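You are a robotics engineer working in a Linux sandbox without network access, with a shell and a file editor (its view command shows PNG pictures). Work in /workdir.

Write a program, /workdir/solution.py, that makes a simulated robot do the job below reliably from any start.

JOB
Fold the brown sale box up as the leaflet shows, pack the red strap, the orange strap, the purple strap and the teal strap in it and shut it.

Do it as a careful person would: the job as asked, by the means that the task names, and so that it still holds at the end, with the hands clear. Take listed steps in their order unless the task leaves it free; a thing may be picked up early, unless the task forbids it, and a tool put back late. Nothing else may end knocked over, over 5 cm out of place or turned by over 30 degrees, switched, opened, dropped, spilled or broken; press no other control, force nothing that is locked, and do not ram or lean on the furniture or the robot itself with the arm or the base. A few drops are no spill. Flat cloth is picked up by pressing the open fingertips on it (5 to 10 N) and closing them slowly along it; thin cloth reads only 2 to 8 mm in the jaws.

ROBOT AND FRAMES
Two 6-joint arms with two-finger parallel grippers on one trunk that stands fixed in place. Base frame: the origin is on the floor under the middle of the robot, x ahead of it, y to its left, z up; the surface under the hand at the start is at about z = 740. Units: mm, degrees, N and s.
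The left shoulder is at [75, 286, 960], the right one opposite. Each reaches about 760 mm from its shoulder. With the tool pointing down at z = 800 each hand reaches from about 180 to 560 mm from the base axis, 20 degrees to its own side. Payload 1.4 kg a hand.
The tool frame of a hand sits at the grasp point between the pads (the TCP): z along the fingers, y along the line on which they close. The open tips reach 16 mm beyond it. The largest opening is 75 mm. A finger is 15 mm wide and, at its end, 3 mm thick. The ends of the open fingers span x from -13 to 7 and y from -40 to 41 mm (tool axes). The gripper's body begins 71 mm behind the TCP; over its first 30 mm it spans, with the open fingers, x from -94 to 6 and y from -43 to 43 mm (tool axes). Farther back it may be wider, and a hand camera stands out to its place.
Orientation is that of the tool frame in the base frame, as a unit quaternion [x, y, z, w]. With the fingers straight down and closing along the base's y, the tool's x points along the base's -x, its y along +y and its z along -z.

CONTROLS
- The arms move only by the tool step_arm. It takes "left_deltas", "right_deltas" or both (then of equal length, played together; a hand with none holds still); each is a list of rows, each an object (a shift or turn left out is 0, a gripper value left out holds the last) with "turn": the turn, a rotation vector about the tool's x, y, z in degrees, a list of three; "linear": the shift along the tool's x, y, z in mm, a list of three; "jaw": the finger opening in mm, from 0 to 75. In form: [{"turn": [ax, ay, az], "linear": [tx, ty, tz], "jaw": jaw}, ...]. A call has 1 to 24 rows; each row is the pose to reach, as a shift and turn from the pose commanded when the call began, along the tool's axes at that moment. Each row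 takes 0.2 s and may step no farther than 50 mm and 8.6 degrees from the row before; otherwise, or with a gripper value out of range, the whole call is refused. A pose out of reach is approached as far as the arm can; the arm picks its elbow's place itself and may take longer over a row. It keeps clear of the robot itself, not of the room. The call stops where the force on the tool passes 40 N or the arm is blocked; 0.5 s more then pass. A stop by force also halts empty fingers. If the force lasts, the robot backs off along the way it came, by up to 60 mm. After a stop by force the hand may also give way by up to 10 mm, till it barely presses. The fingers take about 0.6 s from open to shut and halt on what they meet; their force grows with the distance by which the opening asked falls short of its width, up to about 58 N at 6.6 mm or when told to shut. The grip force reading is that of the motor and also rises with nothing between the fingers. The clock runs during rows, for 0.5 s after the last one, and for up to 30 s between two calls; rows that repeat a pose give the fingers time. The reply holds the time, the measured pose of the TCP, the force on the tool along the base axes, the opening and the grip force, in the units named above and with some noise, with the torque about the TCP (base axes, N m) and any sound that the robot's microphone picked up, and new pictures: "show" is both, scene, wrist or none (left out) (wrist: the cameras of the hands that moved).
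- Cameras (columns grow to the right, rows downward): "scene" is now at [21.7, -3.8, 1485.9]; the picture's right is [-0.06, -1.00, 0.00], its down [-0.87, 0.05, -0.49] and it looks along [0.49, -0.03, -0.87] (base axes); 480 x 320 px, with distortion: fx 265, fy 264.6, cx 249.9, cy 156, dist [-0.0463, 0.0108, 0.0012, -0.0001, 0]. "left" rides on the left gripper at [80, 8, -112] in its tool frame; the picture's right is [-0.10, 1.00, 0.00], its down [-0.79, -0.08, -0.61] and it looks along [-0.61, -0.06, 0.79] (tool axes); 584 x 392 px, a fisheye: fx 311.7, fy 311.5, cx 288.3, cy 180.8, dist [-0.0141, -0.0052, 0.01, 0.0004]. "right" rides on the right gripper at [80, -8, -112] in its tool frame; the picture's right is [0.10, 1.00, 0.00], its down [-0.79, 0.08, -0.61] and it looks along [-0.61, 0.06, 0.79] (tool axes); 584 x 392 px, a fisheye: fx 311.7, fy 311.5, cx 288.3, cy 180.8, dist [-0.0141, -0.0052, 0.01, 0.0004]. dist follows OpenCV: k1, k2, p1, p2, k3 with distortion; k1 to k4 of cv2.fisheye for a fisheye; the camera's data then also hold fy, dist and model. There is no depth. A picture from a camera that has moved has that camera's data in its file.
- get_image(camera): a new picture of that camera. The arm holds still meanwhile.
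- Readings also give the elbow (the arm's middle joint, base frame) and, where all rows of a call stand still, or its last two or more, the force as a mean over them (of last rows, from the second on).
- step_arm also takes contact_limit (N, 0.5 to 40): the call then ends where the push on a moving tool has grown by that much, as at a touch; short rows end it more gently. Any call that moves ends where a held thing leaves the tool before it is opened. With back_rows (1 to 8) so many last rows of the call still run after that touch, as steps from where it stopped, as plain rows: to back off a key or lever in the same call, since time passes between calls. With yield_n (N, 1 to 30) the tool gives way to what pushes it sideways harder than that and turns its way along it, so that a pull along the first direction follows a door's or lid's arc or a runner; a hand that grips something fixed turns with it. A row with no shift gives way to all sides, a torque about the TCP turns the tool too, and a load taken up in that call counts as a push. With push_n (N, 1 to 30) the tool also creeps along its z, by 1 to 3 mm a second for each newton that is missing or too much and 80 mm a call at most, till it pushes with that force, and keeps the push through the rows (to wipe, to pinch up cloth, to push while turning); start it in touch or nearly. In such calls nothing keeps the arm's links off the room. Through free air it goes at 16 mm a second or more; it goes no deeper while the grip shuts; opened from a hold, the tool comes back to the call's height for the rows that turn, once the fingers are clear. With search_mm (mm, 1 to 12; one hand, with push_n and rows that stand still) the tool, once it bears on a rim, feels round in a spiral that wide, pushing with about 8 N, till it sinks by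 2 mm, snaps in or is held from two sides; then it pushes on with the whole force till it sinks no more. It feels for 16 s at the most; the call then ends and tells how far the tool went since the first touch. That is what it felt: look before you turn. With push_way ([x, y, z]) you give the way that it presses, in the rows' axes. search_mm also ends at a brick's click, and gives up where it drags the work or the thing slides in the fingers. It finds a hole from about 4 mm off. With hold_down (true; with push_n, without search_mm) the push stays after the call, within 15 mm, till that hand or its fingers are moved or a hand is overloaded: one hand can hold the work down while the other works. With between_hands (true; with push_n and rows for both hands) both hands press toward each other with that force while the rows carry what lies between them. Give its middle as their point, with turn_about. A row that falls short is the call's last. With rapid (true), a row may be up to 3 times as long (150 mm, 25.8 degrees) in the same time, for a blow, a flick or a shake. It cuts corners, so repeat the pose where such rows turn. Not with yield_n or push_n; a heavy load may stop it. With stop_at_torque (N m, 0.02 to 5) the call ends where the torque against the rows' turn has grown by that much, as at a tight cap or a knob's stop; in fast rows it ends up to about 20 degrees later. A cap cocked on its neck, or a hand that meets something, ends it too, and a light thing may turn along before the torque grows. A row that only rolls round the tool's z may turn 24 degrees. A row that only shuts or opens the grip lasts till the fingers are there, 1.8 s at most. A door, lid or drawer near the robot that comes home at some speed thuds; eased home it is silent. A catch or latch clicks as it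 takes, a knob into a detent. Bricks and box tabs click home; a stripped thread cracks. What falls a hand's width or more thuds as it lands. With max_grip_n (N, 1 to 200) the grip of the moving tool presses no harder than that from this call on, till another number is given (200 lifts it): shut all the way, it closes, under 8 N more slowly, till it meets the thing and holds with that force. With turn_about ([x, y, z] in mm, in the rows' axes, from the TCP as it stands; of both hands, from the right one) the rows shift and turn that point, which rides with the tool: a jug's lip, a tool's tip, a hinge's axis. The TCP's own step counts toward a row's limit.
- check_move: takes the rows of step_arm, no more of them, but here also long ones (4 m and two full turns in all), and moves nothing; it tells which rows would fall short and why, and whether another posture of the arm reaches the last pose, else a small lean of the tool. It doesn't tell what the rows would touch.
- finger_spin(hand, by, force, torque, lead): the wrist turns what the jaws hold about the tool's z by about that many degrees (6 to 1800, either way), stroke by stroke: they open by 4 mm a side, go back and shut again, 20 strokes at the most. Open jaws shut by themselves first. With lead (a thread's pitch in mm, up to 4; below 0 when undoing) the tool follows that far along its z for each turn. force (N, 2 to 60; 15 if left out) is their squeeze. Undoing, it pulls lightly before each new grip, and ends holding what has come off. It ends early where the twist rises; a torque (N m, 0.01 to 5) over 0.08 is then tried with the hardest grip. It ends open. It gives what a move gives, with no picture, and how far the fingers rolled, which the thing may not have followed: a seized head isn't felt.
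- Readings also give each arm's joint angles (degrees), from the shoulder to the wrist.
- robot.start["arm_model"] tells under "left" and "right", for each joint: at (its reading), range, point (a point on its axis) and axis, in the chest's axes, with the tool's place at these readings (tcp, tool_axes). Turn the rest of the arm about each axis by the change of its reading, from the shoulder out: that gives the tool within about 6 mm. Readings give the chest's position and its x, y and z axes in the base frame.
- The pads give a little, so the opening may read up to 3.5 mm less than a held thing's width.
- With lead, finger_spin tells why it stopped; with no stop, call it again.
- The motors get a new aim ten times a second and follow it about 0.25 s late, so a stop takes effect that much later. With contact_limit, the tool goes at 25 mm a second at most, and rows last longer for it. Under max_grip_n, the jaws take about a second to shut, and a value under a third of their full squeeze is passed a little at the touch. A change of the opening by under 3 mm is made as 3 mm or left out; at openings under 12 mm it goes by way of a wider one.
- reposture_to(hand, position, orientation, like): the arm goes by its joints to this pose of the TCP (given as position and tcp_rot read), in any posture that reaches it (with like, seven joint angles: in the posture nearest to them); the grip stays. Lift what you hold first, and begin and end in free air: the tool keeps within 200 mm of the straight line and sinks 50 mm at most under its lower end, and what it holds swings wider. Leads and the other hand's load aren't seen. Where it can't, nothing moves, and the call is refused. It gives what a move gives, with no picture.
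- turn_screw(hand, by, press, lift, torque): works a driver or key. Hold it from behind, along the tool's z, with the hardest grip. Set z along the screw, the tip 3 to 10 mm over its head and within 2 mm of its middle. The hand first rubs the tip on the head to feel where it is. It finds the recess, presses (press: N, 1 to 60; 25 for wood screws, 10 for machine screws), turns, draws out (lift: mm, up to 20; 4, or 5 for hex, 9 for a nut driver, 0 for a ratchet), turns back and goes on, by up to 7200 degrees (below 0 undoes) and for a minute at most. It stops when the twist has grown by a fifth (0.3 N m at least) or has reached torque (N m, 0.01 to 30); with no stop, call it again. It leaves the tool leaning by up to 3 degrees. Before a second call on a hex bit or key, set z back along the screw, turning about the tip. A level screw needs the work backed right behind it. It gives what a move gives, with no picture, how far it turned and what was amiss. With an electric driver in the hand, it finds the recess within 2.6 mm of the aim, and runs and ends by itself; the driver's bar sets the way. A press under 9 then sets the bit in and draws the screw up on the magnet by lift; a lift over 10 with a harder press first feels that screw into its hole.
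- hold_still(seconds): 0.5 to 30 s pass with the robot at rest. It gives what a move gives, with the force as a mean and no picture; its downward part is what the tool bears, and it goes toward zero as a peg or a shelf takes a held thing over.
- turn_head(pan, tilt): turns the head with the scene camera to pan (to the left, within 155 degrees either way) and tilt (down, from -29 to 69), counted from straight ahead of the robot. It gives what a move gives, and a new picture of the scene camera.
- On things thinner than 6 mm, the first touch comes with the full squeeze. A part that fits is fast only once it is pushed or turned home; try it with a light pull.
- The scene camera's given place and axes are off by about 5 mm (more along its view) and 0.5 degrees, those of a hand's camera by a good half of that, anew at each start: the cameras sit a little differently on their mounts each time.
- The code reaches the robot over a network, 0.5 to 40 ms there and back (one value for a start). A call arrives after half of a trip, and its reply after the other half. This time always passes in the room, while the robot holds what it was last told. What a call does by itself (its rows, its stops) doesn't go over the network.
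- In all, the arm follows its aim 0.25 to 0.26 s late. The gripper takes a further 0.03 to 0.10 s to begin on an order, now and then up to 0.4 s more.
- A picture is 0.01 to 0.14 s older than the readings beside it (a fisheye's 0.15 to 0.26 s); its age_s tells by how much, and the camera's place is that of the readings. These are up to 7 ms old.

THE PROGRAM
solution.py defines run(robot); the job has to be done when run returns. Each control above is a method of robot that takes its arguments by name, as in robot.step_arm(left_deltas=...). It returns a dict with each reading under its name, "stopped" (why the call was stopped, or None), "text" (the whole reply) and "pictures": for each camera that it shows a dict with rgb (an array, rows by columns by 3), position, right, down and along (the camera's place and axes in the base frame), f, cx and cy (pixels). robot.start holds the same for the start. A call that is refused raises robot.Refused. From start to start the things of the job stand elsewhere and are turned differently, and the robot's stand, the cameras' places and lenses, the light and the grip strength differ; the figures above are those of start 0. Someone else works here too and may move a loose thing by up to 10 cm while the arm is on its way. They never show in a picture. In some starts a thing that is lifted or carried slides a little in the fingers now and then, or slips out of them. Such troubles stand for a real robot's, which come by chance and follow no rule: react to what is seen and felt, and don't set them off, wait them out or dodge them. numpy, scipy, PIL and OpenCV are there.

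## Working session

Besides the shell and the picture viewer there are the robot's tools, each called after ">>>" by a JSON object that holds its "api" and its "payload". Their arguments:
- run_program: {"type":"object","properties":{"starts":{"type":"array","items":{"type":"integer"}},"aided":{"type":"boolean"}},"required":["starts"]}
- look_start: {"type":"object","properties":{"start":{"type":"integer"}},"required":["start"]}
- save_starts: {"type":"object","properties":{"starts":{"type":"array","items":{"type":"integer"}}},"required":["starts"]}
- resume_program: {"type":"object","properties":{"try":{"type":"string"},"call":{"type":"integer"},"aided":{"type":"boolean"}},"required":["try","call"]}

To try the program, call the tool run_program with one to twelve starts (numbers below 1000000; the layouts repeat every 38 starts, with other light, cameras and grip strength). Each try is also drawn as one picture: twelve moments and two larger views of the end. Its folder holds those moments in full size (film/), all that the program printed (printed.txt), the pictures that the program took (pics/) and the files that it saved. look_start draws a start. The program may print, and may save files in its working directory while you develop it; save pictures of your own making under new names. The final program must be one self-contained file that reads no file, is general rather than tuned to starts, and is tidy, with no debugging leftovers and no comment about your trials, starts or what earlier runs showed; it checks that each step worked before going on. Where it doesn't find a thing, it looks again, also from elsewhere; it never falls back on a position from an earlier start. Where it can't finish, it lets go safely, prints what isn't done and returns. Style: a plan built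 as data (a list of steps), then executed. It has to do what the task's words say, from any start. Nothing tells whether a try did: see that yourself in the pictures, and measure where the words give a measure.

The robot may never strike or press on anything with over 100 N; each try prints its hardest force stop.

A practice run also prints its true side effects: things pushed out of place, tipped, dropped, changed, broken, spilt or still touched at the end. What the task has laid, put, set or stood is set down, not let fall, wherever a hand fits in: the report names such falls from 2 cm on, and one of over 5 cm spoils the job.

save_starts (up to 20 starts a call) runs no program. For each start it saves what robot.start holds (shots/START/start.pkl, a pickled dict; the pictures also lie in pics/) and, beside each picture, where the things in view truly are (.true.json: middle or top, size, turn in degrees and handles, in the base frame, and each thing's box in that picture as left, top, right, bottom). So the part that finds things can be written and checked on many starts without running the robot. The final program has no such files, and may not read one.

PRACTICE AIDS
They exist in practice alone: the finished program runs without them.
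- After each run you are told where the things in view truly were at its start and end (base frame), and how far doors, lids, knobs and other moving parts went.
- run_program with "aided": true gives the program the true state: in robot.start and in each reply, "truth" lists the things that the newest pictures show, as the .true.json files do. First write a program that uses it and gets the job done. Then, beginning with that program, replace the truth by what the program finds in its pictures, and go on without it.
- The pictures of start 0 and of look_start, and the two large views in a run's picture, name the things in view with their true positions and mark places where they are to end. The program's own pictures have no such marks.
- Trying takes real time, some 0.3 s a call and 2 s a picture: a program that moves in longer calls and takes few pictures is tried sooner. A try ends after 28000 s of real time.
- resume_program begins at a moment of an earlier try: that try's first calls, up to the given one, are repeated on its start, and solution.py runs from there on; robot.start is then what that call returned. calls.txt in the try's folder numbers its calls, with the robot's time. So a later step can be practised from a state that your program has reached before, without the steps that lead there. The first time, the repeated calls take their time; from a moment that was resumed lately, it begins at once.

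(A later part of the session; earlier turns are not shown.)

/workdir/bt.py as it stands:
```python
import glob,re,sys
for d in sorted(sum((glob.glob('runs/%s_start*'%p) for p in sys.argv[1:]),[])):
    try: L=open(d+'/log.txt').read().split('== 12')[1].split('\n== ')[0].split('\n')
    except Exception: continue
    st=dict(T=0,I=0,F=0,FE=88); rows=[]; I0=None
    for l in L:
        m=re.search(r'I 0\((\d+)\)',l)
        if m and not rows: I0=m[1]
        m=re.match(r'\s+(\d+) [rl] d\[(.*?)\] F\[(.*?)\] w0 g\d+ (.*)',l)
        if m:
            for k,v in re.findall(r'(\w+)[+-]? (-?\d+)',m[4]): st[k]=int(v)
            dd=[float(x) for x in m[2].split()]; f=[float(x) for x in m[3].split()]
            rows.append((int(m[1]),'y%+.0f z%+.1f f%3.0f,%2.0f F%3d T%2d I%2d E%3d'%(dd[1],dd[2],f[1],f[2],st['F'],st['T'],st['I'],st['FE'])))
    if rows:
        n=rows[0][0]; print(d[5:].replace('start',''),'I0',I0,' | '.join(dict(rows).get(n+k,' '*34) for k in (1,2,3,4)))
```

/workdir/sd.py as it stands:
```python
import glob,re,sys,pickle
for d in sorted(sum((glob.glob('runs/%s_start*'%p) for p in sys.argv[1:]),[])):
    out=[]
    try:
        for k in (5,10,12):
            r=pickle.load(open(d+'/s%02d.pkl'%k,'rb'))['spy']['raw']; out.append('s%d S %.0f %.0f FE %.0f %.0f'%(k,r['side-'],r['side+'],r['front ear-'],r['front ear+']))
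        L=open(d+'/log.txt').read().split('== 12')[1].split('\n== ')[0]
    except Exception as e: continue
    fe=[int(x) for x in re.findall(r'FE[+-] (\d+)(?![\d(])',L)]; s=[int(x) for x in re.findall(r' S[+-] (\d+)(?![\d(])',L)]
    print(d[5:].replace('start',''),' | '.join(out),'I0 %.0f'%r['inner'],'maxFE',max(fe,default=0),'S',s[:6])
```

```bash
cd /workdir && sed -n 330,720p src/h_ops.py
```

```text
        shut = lambda angle, out=0, up=0, **options: Aim(face(angle, out, up), R, 0, **options)
        self.hand.go(shut(rest, 20, 40), rest=2)
        self.hand.go(shut(rest, 20, speed=100), rest=1, max_grip_n=30)
        self.hand.go(*[shut(angle, push=-inward * self.way, speed=70) for angle, inward in np.linspace((rest, 0), (138, 2), 7)],
                     shut(most - 4, push=-4 * self.way - 3 * Z), rest=2)
        self.hand.go(*[shut(most, push=-4.5 * self.way - share * force * Z) for share in (.4, .6, .8, 1)], rest=8)
        self.hand.go(*[shut(angle, speed=100) for angle in (most - 8, 125, 105, 85)], shut(65, 8), shut(65, 8, 40),
                     self.watching(steep=True), rest=2)


def bend(job, bender, wanted, most, presses=0):
    """Bends a panel, by up to `most` degrees, till it rests at the wanted angle or more and has
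    been pressed over so many times."""
    name, force = bender.name, 22 if bender.held else 16
    bender.hand.travel(bender.watching())
    job.doubt(name)
    for _ in range(12):
        job.look(bender.hand)
        rest = job.angle(name)
        if rest >= wanted and presses <= 0:
            return
        if drift(job) > 30:
            raise Trouble('the box has slid away')
        if rest < 13:
            bender.hand.go(bender.above(25, speed=120))
            job.look(bender.hand)
        job.world.expect(name, rest + 25, 25)
        if rest < 55:
            roll, reached = bender.pry(rest, most)
            if reached and reached - roll > 68 and most > 120:
                reached = bender.close_over(roll, most)
            bender.release(roll)
            job.world.expect(name, max(rest, .5 * (reached or 0)), 15)
        else:
            (bender.push_over if bender.held else bender.lay_over)(rest, most, force)
            force, presses = min(force + 4, 27), presses - 1
            job.world.expect(name, 85, 12)
            for ear in family(name)[1:]:
                job.world.expect(ear, -10, 8)
    raise Trouble(f'the {name} panel does not stay up')


def fold_side(job, name):
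    bend(job, Bender(job.hold('by the lid'), name, -30, 90, roll=44, held=True), 86, 153, presses=2)


def crease_top(job):
    """Bends the top of the front wall, so that it gives first later on and a fingertip gets under the inner wall."""
    bend(job, Bender(job.alone(job.hand(FRONT_END)), 'top', -25, 0, roll=40), 12, 56)


def crease_on_lid(job, name, along, body, wanted, most):
    bend(job, Bender(job.hold('by the base'), name, along, body, roll=44), wanted, most)


def tuck_ear(job, side, end):
    """Turns an ear in: one finger swings it square, then the other takes it round against the side wall."""
    mark = '+' if side > 0 else '-'
    name, most = ('back ear' if end == LID_END else 'front ear') + mark, 164
    hand = job.hold('by the front' if end == LID_END else 'by the lid')
    lean = max(0, 42 / np.tan(np.radians(job.world.angles()['side' + mark])))

    def aim(R, out, along, z, jaw, finger, speed):
        tip = vec(side * (SIDE + out), end * (EAR + along), z) - (6.5 - lowest_corner(R)) * R[:, 0]
        return Aim(tip, R, jaw, finger * side * int(np.sign(R[0, 1])), speed=speed)

    def swing(R, a, z=10, speed=70):
        out = np.interp(a, (0, 30), (lean, 0)) - 44 * sin(a) + 1.4 * cos(a)
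        return aim(R, out, 44 * cos(a) + 1.4 * sin(a), z, 65, 1, speed)

    def squeeze(R, a, z=28, speed=70, along=None):
        wall = np.interp(a, (135, 155), (lean, 1))
        out = wall - 46 * sin(a) + np.interp(a, (45, 90, 135), (5.5, 2, -1.4))
        jaw = (wall + np.interp(a, (30, 80, 130, 150), (7, 16, 16, 1.5)) - out) / abs(R[0, 1])
        return aim(R, out, along or 46 * cos(a) + 1.4 * sin(a), z, jaw, -1, speed)

    R = hand.choose([tool(end * body, -end * 90, tilt) for tilt in (0, 10, 20, 30) for body in (85, 78, 71, 64)],
                    lambda R: [swing(R, -35, 70), swing(R, 95), squeeze(R, 20), squeeze(R, most), squeeze(R, 60, 70)])
    hand.travel(swing(R, -30, 70, 200))
    job.doubt(name)
    for _ in range(4):
        job.look(hand)
        rest = job.angle(name)
        if rest >= 76:
            return
        job.world.expect(name, 65, 35)
        if rest < 35:
            first = min(rest, -15) - 14 - .7 * (90 - abs(bearing(-R[:, 0]))) * (side * end < 0)
            hand.go(swing(R, first, 70, 200), rest=2)
            hand.go(swing(R, first, 10, 100), *[swing(R, a) for a in np.linspace(first, 98, 12)[1:]], rest=1)
            hand.go(swing(R, 65, 15, 100), swing(R, 35, 25, 100), aim(R, -20, 66, 28, 65, 1, 150), rest=0)
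        else:
            hand.go(squeeze(R, 20, 70, 200, 66), rest=2)
        hand.go(squeeze(R, 20, 28, 150, 66), *[squeeze(R, a) for a in np.linspace(20, most, 16)], rest=4, max_grip_n=25)
        hand.go(*[squeeze(R, a) for a in (145, 130, 110, 85, 65)], squeeze(R, 65, 70, 150))
        most = min(most + 8, 172)
        job.world.expect('side' + mark, 86, 4)
        for ear in family('side' + mark)[1:]:
            job.world.expect(ear, 80 if ear == name else job.world.angles()[ear], 20 if ear == name else 2)
    raise Trouble(f'the {name} does not stay in')


def nudge_panel(job, hand, name, place, way, past):
    """Pushes an upright panel with shut fingers, till it is so far past this place; returns its angle."""
    aim = lambda R, on, up=0, speed=200: Aim(place + (on - 4.4) * way + up * Z, R, 0, speed=speed)
    R = hand.choose([tool(90 * abs(way[0]), hand.outward(place), tilt) for tilt in (0, 8, 16, 24, 32)],
                    lambda R: [aim(R, -18, 40), aim(R, past)])
    hand.travel(aim(R, -18, 40))
    hand.go(aim(R, -18, 0, 100), aim(R, past, 0, 40), rest=2)
    hand.go(aim(R, -10, 0, 40), aim(R, -10, 40, 150))
    job.world.expect(name, 86, 6)
    job.look(hand)
    return job.angle(name)


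def true_up(job, side):
    """Sets a side wall upright, so that its front ear lies level under the top of the front wall, and
    takes that ear back if it has gone in too far to lie against the wall."""
    hand, mark = job.hold('by the lid'), '+' if side > 0 else '-'
    if job.world.angles()['front ear' + mark] > 96:
        nudge_panel(job, hand, 'front ear' + mark, vec(side * (SIDE - 42), -EAR, 38), -Y, 0)
    if nudge_panel(job, hand, 'side' + mark, vec(side * SIDE, -30, 40), -side * X, 4) < 80:
        raise Trouble('the side wall leans outward')


def before_front(y, z, inward=0, down=0, speed=70):
    return Aim((0, y, z), tool(0, 90, 45), 0, 1, (0, inward, -down), speed=speed)


def on_front(z, jaw=0, **options):
    """The fingers round the doubled front wall, or on its top."""
    return Aim((0, -83 + 1.5 * (z > 50), z), tool(0), jaw, **options)


def break_top(hand):
    """Swings the front wall upright from under the inner wall's edge.  Then the tip pushes just above
    the creases, and is kept from sinking to them, so that the top's crease gives before the inner wall's."""
    radius = lambda a: np.interp(a, (0, 30), (90, 84))
    hand.go(before_front(-208, 8))
    hand.settle()
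    hand.go(before_front(-200, 3), before_front(-180, 3), *[
        before_front(-FRONT - radius(a) * cos(a), 1.4 + radius(max(a, 30)) * sin(a))
        for a in (8, 15, 25, 40, 55, 70, 85, 97)], rest=1)
    for farther in (0, 6, 12):
        higher = .7 * farther
        for inside, z, inward, down in ((-6, 61, 0, 0), (2, 61, 3, 2), (8, 58, 6, 6), (14, 53, 7, 8)):
            aim = before_front(inside + farther - FRONT, z + higher, inward, down, 40)
            hand.go(aim, rest=1)
            higher += max(0, z + 5 + .5 * farther - hand.tip(aim)[2])
        if hand.tip(aim)[1] > 14 - FRONT:
            hand.go(before_front(26 - FRONT, 53, 4, 7, 40), rest=2)
            break
    hand.go(before_front(-FRONT, 66), before_front(-FRONT - 35, 66), before_front(-FRONT - 75, 70), rest=0)


def wipe_over(hand):
    """Wipes the top and the inner wall down over the ears with one finger, while the other backs the front wall."""
    wipe = lambda inside, z, tilt, clear, push=(0, 0), speed=40: Aim(
        (0, inside - FRONT, z), tool(0, 90, tilt), (inside + clear) / cos(tilt), 1, (0, *push), speed=speed)
    hand.go(wipe(-75, 70, 45, 115, speed=100), wipe(-20, 72, 45, 60, (1, 0), 70), wipe(10, 74, 45, 30, (3, -1), 70),
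            rest=1, max_grip_n=25)
    for place in ((25, 74, 45, 12, (3, -3.5)), (30, 68, 40, 7, (2, -4.3)), (34, 59, 30, 5, (.8, -5)),
                  (35, 50, 21, 3, (0, -5)), (34, 41, 13, 1.4, (0, -5)), (32, 28, 6, 1.4, (0, -5)), (25, 16, 0, 1.4, (0, -4))):
        hand.go(wipe(*place), rest=2)
    if hand.tip(on_front(15))[2] > 27:
        raise Trouble('the inner wall does not go down')


def catch_tabs(hand):
    """Squeezes the inner wall against the front wall, and eases it down till its tabs catch in their slots."""
    hand.clicks = 0
    for squeeze in (45, 50, 58):
        hand.go(Aim((0, -FRONT - CARD / 2, 15), tool(0), 0, -1, speed=40), rest=10, max_grip_n=squeeze)
        for ease in (15, 7):
            hand.go(on_front(15), rest=5, max_grip_n=ease)
        hand.go(on_front(8, push=-10 * Z, speed=15))
        if hand.clicks:
            break
    hand.go(on_front(9, 30), max_grip_n=25)
    hand.go(on_front(75, 30), on_front(90, 75))


def roll_front(job):
    """Rolls the front wall over the ears, and presses on its top till the tabs of the inner wall click home."""
    world, begun = job.world, job.world.angles()['front'] > 12
    for side, name in ((-1, 'side-'), (1, 'side+')):
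        if begun and world.angles()[name] < 81:
            true_up(job, side)
    hand = job.hold('from behind')
    hand.travel(on_front(130, 75) if begun else before_front(-212, 50, speed=200))
    if begun:
        job.doubt(*family('front'))
    job.look(hand)
    rest = job.angle('front')
    if rest < 82:
        if begun:
            hand.travel(before_front(-212, 50, speed=200))
        for name, angle in dict(front=50, top=45, inner=50).items():
            world.expect(name, angle, 25)
        if rest < 28:
            break_top(hand)
        wipe_over(hand)
        catch_tabs(hand)
    else:
        hand.go(on_front(90, 75))
    locked = ('top', 'inner', 'side+', 'side-', 'front ear+', 'front ear-')
    for name in locked:
        world.expect(name, 90, 1.5)
    world.expect('front', 70, 25)
    if not job.sees(hand) or job.angle('front') < 82:
        job.doubt(*locked)
        raise Trouble('the front wall has sprung back')
    for force in (23, 27, 30):
        hand.go(on_front(70), rest=5)
        hand.settle()
        hand.go(on_front(53, speed=40), on_front(53, push=-force * Z))
        stands = hand.tip(on_front(53))[2] > 40
        hand.go(on_front(53), on_front(90, speed=100), rest=1)
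        if not stands:
            world.expect('front', 50, 25)
            raise Trouble('the front wall does not stand')
        if hand.clicks:
            return
    raise Trouble('the tabs of the inner wall did not click home')


def behind_lid(angle, x=0, up=135, out=0, body=0, roll=0, jaw=0, push=(0, 0, 0), speed=100):
    """A fingertip on the outside of the lid, which has swung by this angle: first with the back wall,
    then on its own."""
    T = placed(dict(back=min(angle, 90), lid=max(angle - 90, 0)))['lid']
    R = rot(-X, np.interp(angle, (35, 90, 170), (62, 48, 45))) @ rot(-Y, roll) @ tool(body)
    return Aim(apply(T, (x, LID + up, -out)), R, jaw, -1 if body > -45 else 1, push, speed=speed)


def get_under_lid(job, hand):
    low = job.angle('back') - 8
    hand.travel(Aim((0, 330, 110), behind_lid(0).R, 0))
    hand.go(Aim((0, 320, min(behind_lid(low).tip[2], 110)), behind_lid(0).R, 0, speed=100), rest=1)
    return np.linspace(low, 85, 6)


def raise_back(job):
    """Lifts the lid off the table by a wing, then pushes the back wall upright from behind."""
    world, hand = job.world, job.hold('by the base')

    def at_wing(angle, jaw, up=0, wide=0, speed=100):
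        R = tool(-90, 90, np.interp(angle, (0, 68), (-15, 10)))
        return Aim(apply(placed(dict(back=angle))['lid'], (.5 - WING - wide / 2, 240, 24)) + (12 - up) * R[:, 2],
                   R, jaw + wide, speed=speed)

    wide = (WING_EDGE - WING) * cos(world.angles()['wing-'])
    if job.angle('back') < 10:
        hand.travel(at_wing(0, 30, 60, wide, 200))
        job.look(hand)
        hand.go(at_wing(0, 30, 0, wide))
        hand.go(at_wing(0, 0, speed=30), rest=7, max_grip_n=15)
        for _ in range(3):
            if hand.width > 7:
                hand.wait(5)
        world.expect('back', 17, 8)
        world.expect('wing-', 55, 8)
        hand.go(*[at_wing(angle, 0) for angle in np.linspace(0, 68, 7)[1:]], rest=8)
        hand.go(*[at_wing(angle, 0) for angle in (55, 41, 28)], at_wing(28, 30, 0, wide, 50))
        hand.go(at_wing(28, 30, 70, wide))
        job.look(hand)
        if job.angle('back') < 10:
            raise Trouble('the lid has not come off the table')
    angles = get_under_lid(job, hand)
    world.expect('back', 38, 12)
    hand.go(*[behind_lid(angle) for angle in (*angles, 100)], rest=20)
    hand.go(*[behind_lid(angle) for angle in (80, 60, 40, 28)], Aim((0, 330, 110), behind_lid(0).R, 0))
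    job.survey()
    if job.angle('back') < 25:
        raise Trouble('the back wall has not been up')


def pack(job, colour):
    """Lays a strap flat in a free corner of the box."""
    world = job.world
    if not any(hand.carries for hand in job.hands):
        make_handy(job, colour)
    hand = next((hand for hand in job.hands if hand.carries), None) or job.nearest(job.strap(colour))
    end = LID_END if hand is job.hand(LID_END) else FRONT_END
    corners = [vec(30 * side, 30 * row * end, CARD) for row in (1, -1) for side in (1, -1)]
    corner = next(c for c in corners if all(np.linalg.norm(c - taken) > 1 for taken in job.packed.values()))
    body = -45 * end
    if not hand.carries:
        pick(job, hand, colour, (0, 8, 16, 24, 30), corner, body)
    carry(hand, corner, body)
    job.look(hand)
    set_down(hand, corner, body)
    seen = world.find_strap(job.look(hand), colour)
    seen = job.strap(colour) if seen is None else seen
    if np.linalg.norm(apply(inv(world.box()) @ TABLE, seen) - corner) > 18:
        raise Trouble(f'the {colour} strap does not lie in its corner')
    job.packed[colour] = corner


def astride_lid(angle, x, roll=32, **options):
    """One fingertip on the lid, and the other, as the tool rolls, past its near edge and below it."""
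    return behind_lid(angle, x, 120, body=-90, roll=roll, jaw=62, **options)


def lid_lags(hand, angle, aim):
    """Goes to an aim that puts the lid at this angle; returns how far short of that the lid has stopped."""
    hand.go(aim)
    return (hand.tip(aim) - aim.tip) @ (0, sin(angle), -cos(angle))


def tuck_wing(job, hand):
    """Swings the lid over, while the hand's second finger bends the springy near wing in past the side wall."""
    hand.go(*[behind_lid(angle) for angle in get_under_lid(job, hand)], behind_lid(90, -20, 130, body=-40),
            behind_lid(95, -40, 125, body=-90), astride_lid(105, -52, 10), astride_lid(115, -52))
    job.world.expect('back', 65, 25)
    job.world.expect('lid', 40, 30)
    for x in (-22, -18, -14):
        pushing = lambda angle, **options: astride_lid(angle, x, push=4 * X, **options)
        hand.go(astride_lid(115, -38, push=2 * X, speed=50), pushing(115, speed=50))
        if all(lid_lags(hand, angle, pushing(angle)) < 10 for angle in (128, 137, 145, 152)):
            hand.go(astride_lid(152, -32), astride_lid(152, -32, -5), astride_lid(152, 26, -5), rest=0)
            return
        hand.go(pushing(128), pushing(115), astride_lid(115, -52))
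    raise Trouble('the wing does not go in')


def on_lid(lid, **options):
    return astride_lid(90 + lid, 26, 0, **options)


def at_front(y, z, speed=100):
    return Aim((0, y, z), tool(0, 90, 45), 0, speed=speed)


def on_flap(lid, flap):
    """Shut fingertips on the outside of the flap."""
    return at_front(*apply(placed(dict(back=90, lid=lid, flap=flap))['flap'], (0, FLAP + 24, -2))[1:])


def tuck_flap(hand, guide, lid):
    """The guide bends the flap inward and goes down with it, till its edge is inside the front wall."""
    guide.go(at_front(-135, 62), at_front(-135, on_flap(lid, 35).tip[2] + 15))
    hand.go(on_lid(lid, speed=50), rest=1)
    guide.go(*[on_flap(lid, flap) for flap in (35, 55, 75, 90, 100, 108)], rest=2)
    lids = np.arange(lid, 82, 1.5)
    play({hand: hand.rows([on_lid(lid, push=-3 * Z) for lid in lids]), guide: guide.rows([on_flap(lid, 108) for lid in lids])})
    guide.go(at_front(-90, 66, 50), at_front(-140, 90), rest=0)


def flap_is_out(world, view):
    """Whether card shows farther out before the middle of the front wall than at its ends."""
    strips = np.meshgrid((-78, -72, 72, 78, -30, -10, 10, 30), np.arange(-125, -60), [0], indexing='ij')
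    strips = apply(inv(TABLE) @ world.box(), np.stack(strips, -1)[:, :, 0])
    ends, middle = world.from_above(view, view.mask('card'), 45, strips).sum(1).reshape(2, -1).mean(1)
    return middle - ends > 7


def shut(job):
    """Brings the lid down with its wings and its flap inside.  The near wing, which presses against
    its side wall, keeps it shut."""
    world, hand, guide = job.world, job.hand(LID_END), job.hand(FRONT_END)
    lid = job.angle('back') + job.angle('lid') - 90
    if lid < 52:
        tuck_wing(job, job.hold('by the rim'))
        guide.go(at_front(-74, 51), at_front(-78, 62, 50), rest=1)
        lid = 65
    else:
        job.alone(guide).travel(at_front(-135, 62))
        if world.angles()['flap'] < 60:
            guide.go(at_front(-135, 10), *[at_front(y, z, 50) for y, z in ((-95, 10), (-95, 56), (-84, 72), (-82, 85), (-135, 85))])
            lid = 66
        hand.travel(on_lid(lid - 15))
    for name, angle, spread in (('back', 90, 8), ('lid', 70, 20), ('wing-', 88, 2)):
        world.expect(name, angle, spread)
    if lid < 80:
        tuck_flap(hand, guide, lid)
    hand.go(on_lid(82), on_lid(91), on_lid(91, push=-8 * Z), rest=20)
    hand.go(on_lid(91), on_lid(91, out=10, speed=30), on_lid(91, out=40), rest=0)
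    world.expect('lid', 88, 8)
    world.expect('flap', 90, 2)
    view = job.survey()
    if job.angle('back') + job.angle('lid') > 168 and flap_is_out(world, view):
        for name, angle in dict(back=90, lid=86, flap=45).items():
            world.expect(name, angle, 2)
        raise Trouble('the flap lies outside the front wall')
    if job.angle('back') + job.angle('lid') < 170:
        raise Trouble('the lid has sprung open')
```

```bash
cd /workdir && cat src/f_hand.py src/c_model.py
```

```text
class Aim:
    """Where a fingertip is to be and how the tool is to stand, the opening, and the force with
    which the tip is to press.  finger: -1 or 1 for the tip on that side of the tool's y, 0 for
    the point between the tips.  span: the opening that the jaws will truly have, if it differs."""

    def __init__(self, tip, R, jaw, finger=0, push=(0, 0, 0), span=None, speed=200):
        self.tip, self.R, self.jaw, self.push, self.speed = vec(*tip), R, np.clip(jaw, 0, 75), vec(*push), speed
        self.point = vec(lowest_corner(R), finger * (self.jaw if span is None else span) / 2, 16)

    def pose(self, within):
        return within @ frame(self.R, self.tip - self.R @ self.point) @ handed(within)


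def lowest_corner(R):
    """Tool x of the place on a fingertip's end that meets the table first."""
    return 1.2 - np.clip(35 * R[2, 0], -5.2, 5.2)


class Hand:
    """Moves one arm to true poses: its joint offsets, friction and softness are made up for.
    Aims are in the box frame unless another is named."""
    LAG = np.radians([.22, .9, .55, .55, .48, .42])
    STIFF = vec(80, 80, 80, 10, 10, 10) * 1000
    MOST_FOLDED = 152  # Degrees of the elbow; beyond them the forearm meets the trunk.

    def __init__(self, robot, world, name):
        self.robot, self.world, self.name, self.chain = robot, world, name, world.chain[name]
        self.other = self.post = self.carries = None
        self.clicks, self.jaw, self.in_step = 0, 75., False
        self.read(robot.start)
        self.forget()

    def read(self, reply):
        get = lambda key: reply[f'{self.name}_{key}']
        self.reading = frame(Rotation.from_quat(get('tcp_rot')).as_matrix(), get('position'))
        self.q = self.chain.solve(self.reading, np.radians(get('joint angles'))[Chain.JOINTS], np.full(6, -1.))[0]
        self.width, self.force = get('grip_width'), vec(*get('force'))

    def take(self, reply):
        """Reads the reply to a move; returns why that has stopped.  A stop resets the commands of both hands."""
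        stop = reply['stopped'] or next(iter(re.findall('.*out of reach.*', reply['text'])), None)
        self.clicks += len(re.findall('click', ''.join(re.findall('heard.*', reply['text']))))
        for hand in (self, self.other):
            hand.read(reply)
            hand.in_step = hand.in_step and not stop
        return stop

    def forget(self):
        """Gives up the goal: the arm is to stay where it is."""
        self.goal, self.sent, self.lag, self.load, self.push = self.q, self.q, np.zeros(6), np.zeros(6), np.zeros(3)

    def command_anew(self):
        """Rows count from the last command, which is unknown at the start and after a stop: this sets it."""
        T = self.chain.forward(self.sent)[0]
        try:
            self.in_step = True
            self.take(self.robot.reposture_to(
                hand=self.name, position=T[:3, 3].tolist(), like=np.insert(np.degrees(self.sent), 2, 0).tolist(),
                orientation=Rotation.from_matrix(T[:3, :3]).as_quat().tolist()))
        except self.robot.Refused:
            self.in_step = False

    def frame(self, within):
        return self.world.box() if within is None else within

    def tip(self, aim, within=None):
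        """Where the point of the tool that this aim speaks of is now."""
        within = self.frame(within)
        return apply(inv(within) @ self.world.tool(self.name, self.q) @ handed(within), aim.point)

    def from_shoulder(self, place, within=None):
        return vec(*place) - apply(inv(self.frame(within)), self.chain.points[0])

    def outward(self, place, within=None):
        return bearing(self.from_shoulder(place, within))

    def row(self, q, jaw, shift=(0, 0, 0)):
        D = inv(self.chain.forward(self.sent)[0]) @ frame(p=shift) @ self.chain.forward(q)[0]
        return dict(linear=D[:3, 3].tolist(), turn=np.degrees(logm(D[:3, :3])).tolist(), jaw=float(jaw))

    def against_body(self, postures):
        """Asks the robot by how many mm its own body keeps the arm from these postures, with a margin."""
        if min(self.chain.forward(q)[0][0, 3] for q in postures) > 360:
            return 0
        margin = vec(-10, -8 * np.sign(self.chain.points[0, 1]), -15)
        rows = [self.row(q, self.jaw, margin) for q in (*np.linspace(self.sent, postures[0], 4)[1:3], *postures)]
        text = self.robot.check_move(**{self.name + '_deltas': rows})['text']
        return max(map(float, re.findall(r'body; short by ([\d.]+)', text)), default=0)

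    def bent(self, q, arm, push):
        """How far the joints give when a point of the tool, so far from the TCP, presses with this force."""
        return self.chain.forward(q)[1].T @ np.r_[push, np.cross(arm, push)] / self.STIFF

    def elbow(self, aim):
        return np.degrees(self.world.joints(self.name, aim.pose(self.world.box()))[0][2])

    def room(self, aims, within=None):
        """Degrees that the joints have to spare at the worst of these aims."""
        q, postures, least, within = None, [], np.inf, self.frame(within)
        for aim in aims:
            q, room = self.world.joints(self.name, aim.pose(within), q)
            least = min(least, room, self.MOST_FOLDED - np.degrees(q[2]))
            postures.append(q + self.bent(q, within[:3, :3] @ aim.R @ aim.point, within[:3, :3] @ aim.push))
        short = least > -3 and self.against_body(postures)
        return min(least, -short / 25) if short else least

    def choose(self, options, aims_for, within=None):
        """The first option whose aims the arm reaches with room to spare, else the best one."""
        rooms = []
        for option in options:
            rooms.append(self.room(aims_for(option), within))
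            if rooms[-1] > 5:
                break
        if max(rooms) < -3:
            raise Trouble(f'the {self.name} hand does not reach that far')
        return options[int(np.argmax(rooms))]

    def rows(self, aims, within=None, rest=3, exact=True):
        """Joint commands and openings that lead through the aims and rest there for some rows.  The
        jaws answer sooner than the arm, so they get their orders a row later."""
        within, commands, jaws = self.frame(within), [], [self.jaw]
        goal, lag, load, push = self.goal, self.lag, self.load, self.push
        for aim in aims:
            start, end = self.world.tool(self.name, goal), aim.pose(within)
            point = apply(handed(within), aim.point)
            a, b, turn = apply(start, point), apply(end, point), gap(end, start)[3:]
            first, change, touches = push, within[:3, :3] @ aim.push - push, not push.any()
            count = int(np.ceil(max(1, np.linalg.norm(change) / (3.5 if touches else 8),
                                    5 * np.linalg.norm(b - a) / aim.speed,
                                    np.degrees(np.linalg.norm(turn)) / min(7, aim.speed / 10))))
            for part in np.arange(1, count + 1) / count:
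                R, push = expm(turn * part) @ start[:3, :3], first + change * part ** (1 + touches)
                T = frame(R, a + (b - a) * part - R @ point)
                q, room = self.world.joints(self.name, T, goal, 200 if exact else 40)
                if exact and room < -8:
                    raise Trouble(f'the {self.name} hand does not reach that far')
                q = np.clip(q, *(self.chain.limits + np.radians([1, -1])).T)
                bend = self.bent(q, R @ point, push)
                goal, load, lag = q, bend, np.clip(lag + 3 * (q + bend - goal - load), -self.LAG, self.LAG)
                commands.append(goal + load + lag)
                jaws.append(aim.jaw)
        self.goal, self.lag, self.load, self.push, self.jaw, self.post = goal, lag, load, push, jaws[-1], None
        rest = max(rest, jaws[-1] != jaws[-2])
        return list(zip(commands + commands[-1:] * rest, jaws + jaws[-1:] * rest))

    def go(self, *aims, within=None, rest=3, **options):
        play({self: self.rows(aims, within, rest)}, **options)

    def travel(self, aim, within=None, rest=3):
        """Up, over the box and down to the aim; the wrist turns the way round that its joints allow."""
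        start, end = self.world.tool(self.name, self.goal), aim.pose(self.frame(within))
        a, b = (apply(inv(TABLE) @ T, (lowest_corner(T), 0, 16)) for T in (start, end))
        rows = self.rows([Aim(a, start[:3, :3], self.jaw)], TABLE, 0) if self.push.any() else []
        if np.linalg.norm(gap(end, start) * (1, 1, 0, 60, 60, 60)) > 45:
            line, marks = np.linspace(a, b, 7), apply(inv(TABLE) @ self.world.box(), self.world.marks()[0])
            near = np.linalg.norm(marks[:, None, :2] - line[:, :2], axis=2).min(1) < 110
            lift = lambda p: np.r_[p[:2], max(p[2], marks[near, 2].max(initial=40) + 30)]
            joints = np.linspace(self.goal, self.world.joints(self.name, end)[0], 7)
            turns = [self.world.tool(self.name, q)[:3, :3] for q in joints]
            ways = zip(np.linspace(lift(a), lift(b), 7), turns, [self.jaw] + 6 * [aim.jaw])
            rows += self.rows([Aim(*way) for way in ways], TABLE, 0, exact=False)
        play({self: rows + self.rows([aim], within, rest)})

    def settle(self, good=1., tries=2):
        """Works off what friction has left of the way to the goal."""
        for _ in range(tries):
            J, short, lag = self.chain.forward(self.q)[1], self.goal - self.q, self.sent - self.q
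            if np.linalg.norm(J[:3] @ short) < good:
                break
            way, matters = np.sign(short), np.abs(short) * np.linalg.norm(J[:3], axis=0) > .4
            self.lag = np.where(matters, way * np.maximum(way * lag, .8 * self.LAG), lag - short)
            play({self: [(self.goal + self.lag, self.jaw)] * 3})

    def wait(self, rows, **options):
        play({self: [(self.sent, self.jaw)] * rows}, **options)

    def view(self):
        return Picture(self.robot.get_image(camera=self.name)['pictures'][self.name], self)


def play(rows, **options):
    """Sends joint commands for one hand or both.  Card that slides out from between the fingers
    stops the rows, and so may a lagging arm; then they are taken up again."""
    first, lagged = next(iter(rows)), False
    while any(rows.values()):
        for hand in 3 * (first, first.other):
            if not hand.in_step:
                hand.command_anew()
        for hand in rows:
            hand.sent = hand.sent if hand.in_step else hand.q
        deltas, sent, left = {}, {hand: hand.sent for hand in rows}, []
        while len(left) < 24 and any(rows.values()):
            whole = True
            for hand, commands in rows.items():
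                q, jaw = commands[0] if commands else (sent[hand], hand.jaw)
                d = gap(hand.chain.forward(q)[0], hand.chain.forward(sent[hand])[0])
                parts = int(max(np.linalg.norm(d[:3]) / 48, np.degrees(np.linalg.norm(d[3:])) / 8.3)) + 1
                sent[hand], whole = sent[hand] + (q - sent[hand]) / parts, whole and parts == 1
                deltas.setdefault(hand.name + '_deltas', []).append(hand.row(sent[hand], jaw))
            left.append(rows)
            rows = {hand: commands[whole:] for hand, commands in rows.items()}
        stop = first.take(first.robot.step_arm(**deltas, **options))
        for hand in rows:
            hand.sent = sent[hand]
        if stop:
            lags = 'blocked' in stop and not lagged and all(np.linalg.norm(hand.force) < 15 for hand in rows)
            row, lagged = re.search(r'row (\d+)', stop), lagged or lags
            if not (row and (lags or 'held thing left' in stop)):
                for hand in rows:
                    hand.forget()
                raise Trouble(stop)
            rows = left[min(int(row[1]), len(left)) - 1]
            for hand, commands in rows.items():
                hand.sent = commands[0][0] if commands else hand.sent

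# The blank, flat, in the box frame: origin on the table under the middle of the base, the lid
# toward +y.  A panel is (parent, point on its crease, way from the crease to the panel, outline).
CARD = 2.8
SIDE, EAR, FRONT, TOP, INNER, BACK, LID, FLAP, WING = 81.5, 83.1, 86.7, 135.6, 142.3, 86.6, 135.6, 298.6, 77.2
SIDE_EDGE, INNER_EDGE, FLAP_EDGE, WING_EDGE = 131., 188.5, 339., 118.


def both_sides(half):
    return half + [(-x, y) for x, y in half[::-1]]


PANELS = {
    'base': (None, None, None, both_sides([(SIDE, -FRONT), (SIDE, BACK)])),
    'front': ('base', (0, -FRONT), -Y, both_sides([(82.5, -TOP), (82.5, -FRONT)])),
    'top': ('front', (0, -TOP), -Y, both_sides([(79, -INNER), (79, -TOP)])),
    'inner': ('top', (0, -INNER), -Y, both_sides([(76.5, -INNER_EDGE), (79, -INNER)])),
    'back': ('base', (0, BACK), Y, both_sides([(82.5, BACK), (82.5, LID)])),
    'lid': ('back', (0, LID), Y, both_sides([(WING, LID), (WING, FLAP)])),
    'flap': ('lid', (0, FLAP), Y, both_sides([(73, FLAP), (61, FLAP_EDGE)]))}
for mark, s in (('+', 1), ('-', -1)):
    for name, parent, crease, way, outline in (
            ('side', 'base', (SIDE, 0), s * X,
             [(SIDE, -EAR), (SIDE_EDGE, -EAR), (SIDE_EDGE, EAR), (SIDE, EAR)]),
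            ('front ear', 'side' + mark, (0, -EAR), -Y,
             [(84.5, -EAR), (84.5, -141.3), (119.5, -141.3), (129.3, -123), (129.3, -EAR)]),
            ('back ear', 'side' + mark, (0, EAR), Y,
             [(84.5, EAR), (84.5, 139.5), (119.2, 139.5), (129.2, 120), (129.2, EAR)]),
            ('wing', 'lid', (WING, 0), s * X,
             [(WING, 140), (88.5, 146), (98, 155), (109.8, 171.5), (WING_EDGE, 187), (WING_EDGE, 276), (WING, 289.8)])):
        PANELS[name + mark] = (parent, (s * crease[0], crease[1]), way, [(s * x, y) for x, y in outline])
NAMES = list(PANELS)


def placed(angles):
    """Where each panel of the flat blank gets to when its creases stand at these angles."""
    out = {}
    for name, (parent, crease, way, _) in PANELS.items():
        out[name] = np.eye(4)
        if parent:
            pivot, R = vec(*crease, CARD / 2), rot(np.cross(way, Z), angles.get(name, 0.))
            out[name] = out[parent] @ frame(R, pivot - R @ pivot)
    return out


def family(name):
    return [name] + [n for child in NAMES if PANELS[child][0] == name for n in family(child)]


def outline_marks(spacing=5.):
    """Points along all panel edges (flat blank), their outward normals and panel numbers; each panel's bounds."""
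    points, normals, owners, walls = [], [], [], []
    for k, name in enumerate(NAMES):
        corners = np.array([(*c, CARD / 2) for c in PANELS[name][3]])
        walls.append([])
        for a, b in zip(corners, np.roll(corners, -1, 0)):
            out = unit(np.cross(b - a, Z))
            out *= np.sign(out @ (a - corners.mean(0)))
            walls[k].append((*out[:2], out @ a))
            count = int(np.linalg.norm(b - a) / spacing)
            for t in (np.arange(count) + .5) / max(count, 1):
                points.append(a + (b - a) * t), normals.append(out), owners.append(k)
    return np.array(points), np.array(normals), np.array(owners), [np.array(w) for w in walls]


MARKS, MARK_OUT, MARK_PANEL, WALLS = outline_marks()


def first_hit(panels, eye, targets):
    """How far along the rays from the eye through the targets the box is met (1: at the target)."""
    depth = np.full(len(targets), np.inf)
    for k, name in enumerate(NAMES):
        back = inv(panels[name])
        e, d = apply(back, eye), (targets - eye) @ back[:3, :3].T
        for level in (0, CARD / 2, CARD):
            t = (level - e[2]) / np.where(np.abs(d[:, 2]) < 1e-9, 1e-9, d[:, 2])
            xy = e[:2] + t[:, None] * d[:, :2]
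            hit = (t > 0) & (t < depth) & (xy @ WALLS[k][:, :2].T <= WALLS[k][:, 2]).all(1)
            depth[hit] = t[hit]
    return depth
```

```bash
cd /workdir && grep -nE '^ ?(42[89]|43[0-8])\b' runs/129_start37/calls.txt | cut -c1-400; ls runs/129_start37 runs/129_start37/film | head -50; cat src/x_dev.py; cat mk.sh
```

```text
428:428 776.4 s step_arm
429:429 778.1 s step_arm
430:430 781.0 s step_arm
431:431 782.7 s step_arm
432:432 784.5 s step_arm
433:433 786.2 s step_arm
434:434 787.7 s step_arm
435:435 789.1 s step_arm
436:436 789.9 s reposture_to
437:437 790.7 s reposture_to
438:438 791.8 s step_arm
runs/129_start37:
calls.txt
film
film.png
log.txt
pics
printed.txt
s12.pkl
solution.py
views.pkl

runs/129_start37/film:
00_513s.png
01_569s.png
02_604s.png
03_640s.png
04_681s.png
05_718s.png
06_770s.png
07_804s.png
08_854s.png
09_903s.png
10_952s.png
11_987s.png

import pickle,copy
np.set_printoptions(precision=1,suppress=True,linewidth=200)
TN={'left side':'side-','right side':'side+','left front ear':'front ear-','right front ear':'front ear+','left back ear':'back ear-','right back ear':'back ear+','front wall':'front','wall top':'top','inner wall':'inner','back wall':'back','lid':'lid','left lid wing':'wing-','right lid wing':'wing+','lid flap':'flap'}
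SH=dict(zip(TN.values(),'S- S+ FE- FE+ BE- BE+ F T I B L W- W+ FL'.split()))
LOG=open('log.txt','w'); VERB=[0]
def note(*a): print(*a,file=LOG,flush=True)
class Spy:
    def __init__(s,robot):
        s.r=robot; s.start=robot.start; s.Refused=robot.Refused; s.raw={}; s.box=None; s.n=0; s.t=0; s.shown={}; s.things={}; s.mirror=1; s.see(robot.start)
    @property
    def ang(s): return {(k if s.mirror>0 else k.translate({43:45,45:43})):v for k,v in s.raw.items()}
    def see(s,r):
        s.t=r.get('time_s',s.t)
        for t in r.get('truth',[]):
            n=t['name'][15:]
            if t['name']=='brown sale box':
                s.box=t
                if s.n==0: s.mirror=1 if abs(t['yaw'])<90 else -1
            elif n in TN and 'now' in t: s.raw[TN[n]]=t['now']
            elif t['name'].endswith(' strap') and 'centre' in t: s.things[t['name'][:-6]]=t
        for l in r.get('text','').split('\n'):
            if any(w in l for w in ('reach','heard')): note('   !!',l.replace('out of reach, approached as far as the arm can','OOR')[:130])
        if r.get('stopped'): note('   !! stop',s.n,r['stopped'][:75],*['%s %s F%s'%(h[0],r[h+'_position'],r[h+'_force']) for h in HANDS if h in r['stopped'] and 'held' not in r['stopped']])
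    def __getattr__(s,k):
        def f(**kw):
            s.n+=1; r=getattr(s.r,k)(**kw)
            if k=='check_move':
                if 'every row' not in r['text']: note('   chk',r['text'][:230])
                return r
            s.see(r); s.last=r; return r
        return f
    def news(s):
        ch={k:v for k,v in s.ang.items() if abs(v-s.shown.get(k,0))>1.4}; s.shown.update(ch)
        return ' '.join('%s %.0f'%(SH[k],v) for k,v in ch.items())+(' tilt%d'%s.box['tilt'] if s.box and s.box['tilt'] else '')
    def truth(s):
        b=s.box; return vec(*b['centre'][:2],wrap(b['yaw']+(s.mirror<0)*180)) if b else np.zeros(3)
SPY=[None]; VIEWS=[]; OFF=[np.zeros(3)]
def boxerr(w): return w.x[:3]*(1,1,57.3)-SPY[0].truth()
_update=World.update
def update(w,view):
    S=SPY[0]; uns=w.unsure(); pre={k:copy.deepcopy(v) for k,v in w.__dict__.items() if k!='chain'}; shares=[]; fit=w.fit
    def spyfit(v,x): o=fit(v,x); shares.append(o[2]); return o
    w.fit=spyfit; ok=_update(w,view); del w.fit
    a=w.angles(); T=S.ang; e=boxerr(w)
    VIEWS.append(dict(pre=pre,view={k:(v if k!='data' else {**v,'rgb':None}) for k,v in view.__dict__.items() if k in('data','hand','q','jaw','on_tool','pose')},png=cv2.imencode('.jpg',np.asarray(view.data['rgb'])[...,::-1],[1,98,cv2.IMWRITE_JPEG_SAMPLING_FACTOR,cv2.IMWRITE_JPEG_SAMPLING_FACTOR_444])[1],own=np.packbits(view.own),ang=T,box=S.truth(),x=w.x.copy()))
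    bad=[k for k in a if k in T and abs(a[k]-T[k])>5 and k not in w.unsure() and k not in uns]
    note('  v%d %s %s%s box %s err %s'%(len(VIEWS)-1,(view.hand or 's')[0],'/'.join('%.2f'%x for x in shares),'' if ok else ' FAIL',w.x[:3]*(1,1,57.3),e),' '.join('%s %s(%.0f)'%(SH[k],'?' if k in w.unsure() else '%.0f'%a[k],T.get(k,-99)) for k in uns),'| off:'*bool(bad),' '.join('%s %.0f(%.0f)'%(SH[k],a[k],T[k]) for k in bad))
    if ok: OFF[0]=e
    S.news(); return ok
World.update=update
_find=World.find_strap
def find_strap(w,view,colour,close=False):
    p=_find(w,view,colour,close); q=_find(w,view,colour) if close and p is not None else None; t=SPY[0].things.get(colour); note('  strap',colour,(view.hand or 's')[0],p if p is None else p[:2],'' if q is None else 'plane%s'%(q-p)[:2],t and (t['centre'],t['tilt'])); return p
World.find_strap=find_strap
_go=Hand.go
def go_(h,*aims,**k):
    _go(h,*aims,**k); S=SPY[0]; w=h.world; nw=S.news(); d=OFF[0]-boxerr(w)
    if nw or VERB[0] or aims[-1].push.any():
        a=copy.copy(aims[-1]); a.point=a.point*(1,0,1)+Y*np.sign(a.point[1])*h.width/2; W=h.frame(k.get('within'))
        note('    %d %s d%s F%s w%.0f g%.0f %s%s'%(S.n,h.name[0],h.tip(a,k.get('within'))-a.tip,(W[:3,:3].T@h.force).round(0),h.width,S.last.get(h.name+'_grasp_force',0),'box%+.0f%+.0f%+.0f° '%tuple(d) if np.abs(d).max()>2 else '',nw))
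Hand.go=go_
_cd=Bender.come_down
def cd(b,rest):
    r=_cd(b,rest)
    if rest<13: note('    trim %.1f elbow %.0f'%(asin(np.hypot(*b.upright[:2,2])),np.degrees(b.hand.q[2])))
    return r
Bender.come_down=cd
def snapshot(job,k):
    S=job.robot
    st=dict(k=k,start={k:S.start[k] for k in ('arm_model','chest axes','chest position')},w={k:v for k,v in job.world.__dict__.items() if k!='chain'},spy={k:getattr(S,k) for k in ('n','raw','box','things','mirror')},off=OFF[0],
        job={k:v for k,v in job.__dict__.items() if k not in('robot','world','left','right','hands','seen')})
    st['job']['bare']=None if job.bare is None else np.minimum(job.bare,255).astype(np.uint8)
    for h in job.hands: st[h.name]={k:v for k,v in h.__dict__.items() if k not in('robot','world','chain','other')}
    pickle.dump(st,open('s%02d.pkl'%k,'wb'))
def restore(robot):
    if STATE: robot.start.update({k:v for k,v in STATE['start'].items() if k not in robot.start})
    S=SPY[0]=Spy(robot)
    if STATE: rd=Hand.read; Hand.read=lambda h,r:h.__dict__.update(STATE[h.name])
    job=Job(S)
    if STATE:
        Hand.read=rd; S.__dict__.update(STATE['spy']); job.world.__dict__.update(STATE['w']); job.__dict__.update(STATE['job']); OFF[0]=STATE['off']
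        if job.bare is not None: job.bare=job.bare.astype(float)
        for h in job.hands: h.__dict__.update(STATE[h.name])
    return job
_print=print
def print(*a,**k):
    _print(*a,**k)
    if 'file' not in k: note(*a)
def steps(job,first,last):
    S=job.robot
    for k in range(first,min(last+1,len(PLAN))):
        snapshot(job,k); note('== %d %s | call %d t%.0f'%(k,PLAN[k].text,S.n,S.t),'edge %s end %s work %s'%(job.edge,job.end,job.work) if k==1 else '')
        if not carry_out(job,PLAN[k]): print('FAILED',k,PLAN[k].text); return False
    snapshot(job,k+1); note('== %d | call %d t%.0f'%(k+1,S.n,S.t)); return True
def run(robot):
    job=restore(robot)
    try: go(job,STATE['k'] if STATE else 0)
    finally: pickle.dump((job.robot.start['arm_model'],job.robot.start['chest axes'],job.robot.start['chest position'],VIEWS),open('views.pkl','wb'))
#!/bin/bash
# mk.sh LAST_STEP [state.pkl] : dev build (e.py appended if EXP=1)
cd /workdir
cat src/[a-i]_*.py > lib.py
cat lib.py src/x_dev.py > solution.py
if [ -n "$2" ]; then python3 - "$2" >> solution.py <<'P'
import sys,base64,zlib,pickle
print("import base64,zlib\nSTATE=pickle.loads(zlib.decompress(base64.b64decode(%r)))"%base64.b64encode(zlib.compress(open(sys.argv[1],'rb').read())))
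print('resume at call',pickle.load(open(sys.argv[1],'rb'))['spy']['n'],file=sys.stderr)
P
else echo "STATE=None" >> solution.py; fi
echo "TRIES=${TRIES:-8}; VERB[0]=${VERB:-0}" >> solution.py
echo "def go(job,k): steps(job,k,$1)" >> solution.py
if [ -n "$EXP" ]; then cat e.py >> solution.py; fi
python3 -m py_compile solution.py; date
```

```bash
cd /workdir && python3 bt.py 126_start37 126_start36 126_start35 126_start34 126_start32 126_start31 126_start29 2>&1 | head -70; python3 sd.py $(ls runs | grep -E '^12[0-6]_') 2>&1 | head -50
```

```text
(no output)
```

```bash
cd /workdir && cat bt.py sd.py; ls runs | tail -50; sed -n 1,40p runs/129_start37/printed.txt | cut -c1-300
```

```text
import glob,re,sys
for d in sorted(sum((glob.glob('runs/%s_start*'%p) for p in sys.argv[1:]),[])):
    try: L=open(d+'/log.txt').read().split('== 12')[1].split('\n== ')[0].split('\n')
    except Exception: continue
    st=dict(T=0,I=0,F=0,FE=88); rows=[]; I0=None
    for l in L:
        m=re.search(r'I 0\((\d+)\)',l)
        if m and not rows: I0=m[1]
        m=re.match(r'\s+(\d+) [rl] d\[(.*?)\] F\[(.*?)\] w0 g\d+ (.*)',l)
        if m:
            for k,v in re.findall(r'(\w+)[+-]? (-?\d+)',m[4]): st[k]=int(v)
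            dd=[float(x) for x in m[2].split()]; f=[float(x) for x in m[3].split()]
            rows.append((int(m[1]),'y%+.0f z%+.1f f%3.0f,%2.0f F%3d T%2d I%2d E%3d'%(dd[1],dd[2],f[1],f[2],st['F'],st['T'],st['I'],st['FE'])))
    if rows:
        n=rows[0][0]; print(d[5:].replace('start',''),'I0',I0,' | '.join(dict(rows).get(n+k,' '*34) for k in (1,2,3,4)))
import glob,re,sys,pickle
for d in sorted(sum((glob.glob('runs/%s_start*'%p) for p in sys.argv[1:]),[])):
    out=[]
    try:
        for k in (5,10,12):
            r=pickle.load(open(d+'/s%02d.pkl'%k,'rb'))['spy']['raw']; out.append('s%d S %.0f %.0f FE %.0f %.0f'%(k,r['side-'],r['side+'],r['front ear-'],r['front ear+']))
        L=open(d+'/log.txt').read().split('== 12')[1].split('\n== ')[0]
    except Exception as e: continue
    fe=[int(x) for x in re.findall(r'FE[+-] (\d+)(?![\d(])',L)]; s=[int(x) for x in re.findall(r' S[+-] (\d+)(?![\d(])',L)]
    print(d[5:].replace('start',''),' | '.join(out),'I0 %.0f'%r['inner'],'maxFE',max(fe,default=0),'S',s[:6])
117_start24
117_start35
118_start1
118_start10
118_start12
118_start24
118_start3
118_start35
119_start0
120_start10
120_start12
120_start24
120_start3
120_start5
120_start8
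121_start10
121_start13
121_start14
121_start15
121_start18
121_start3
122_start10
123_start10
124_start0
124_start16
124_start19
124_start2
124_start4
124_start6
124_start7
124_start9
125_start19
125_start22
125_start25
125_start26
125_start27
125_start28
125_start29
125_start30
126_start29
126_start31
126_start32
126_start33
126_start34
126_start35
126_start36
126_start37
127_start37
128_start37
129_start37
Trouble in "roll the front wall over the ears and lock it": the front wall has sprung back
Trouble in "roll the front wall over the ears and lock it": the inner wall does not go down
Trouble in "roll the front wall over the ears and lock it": the inner wall does not go down
Trouble in "roll the front wall over the ears and lock it": stopped in row 4 (left hand): the force on the tool passed its limit at 91 N (the readings are from after the stop); the commanded pose is now the measured one
Trouble in "roll the front wall over the ears and lock it": the inner wall does not go down
Trouble in "roll the front wall over the ears and lock it": the inner wall does not go down
Trouble in "roll the front wall over the ears and lock it": the inner wall does not go down
Trouble in "roll the front wall over the ears and lock it": the inner wall does not go down
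FAILED 12 roll the front wall over the ears and lock it
```

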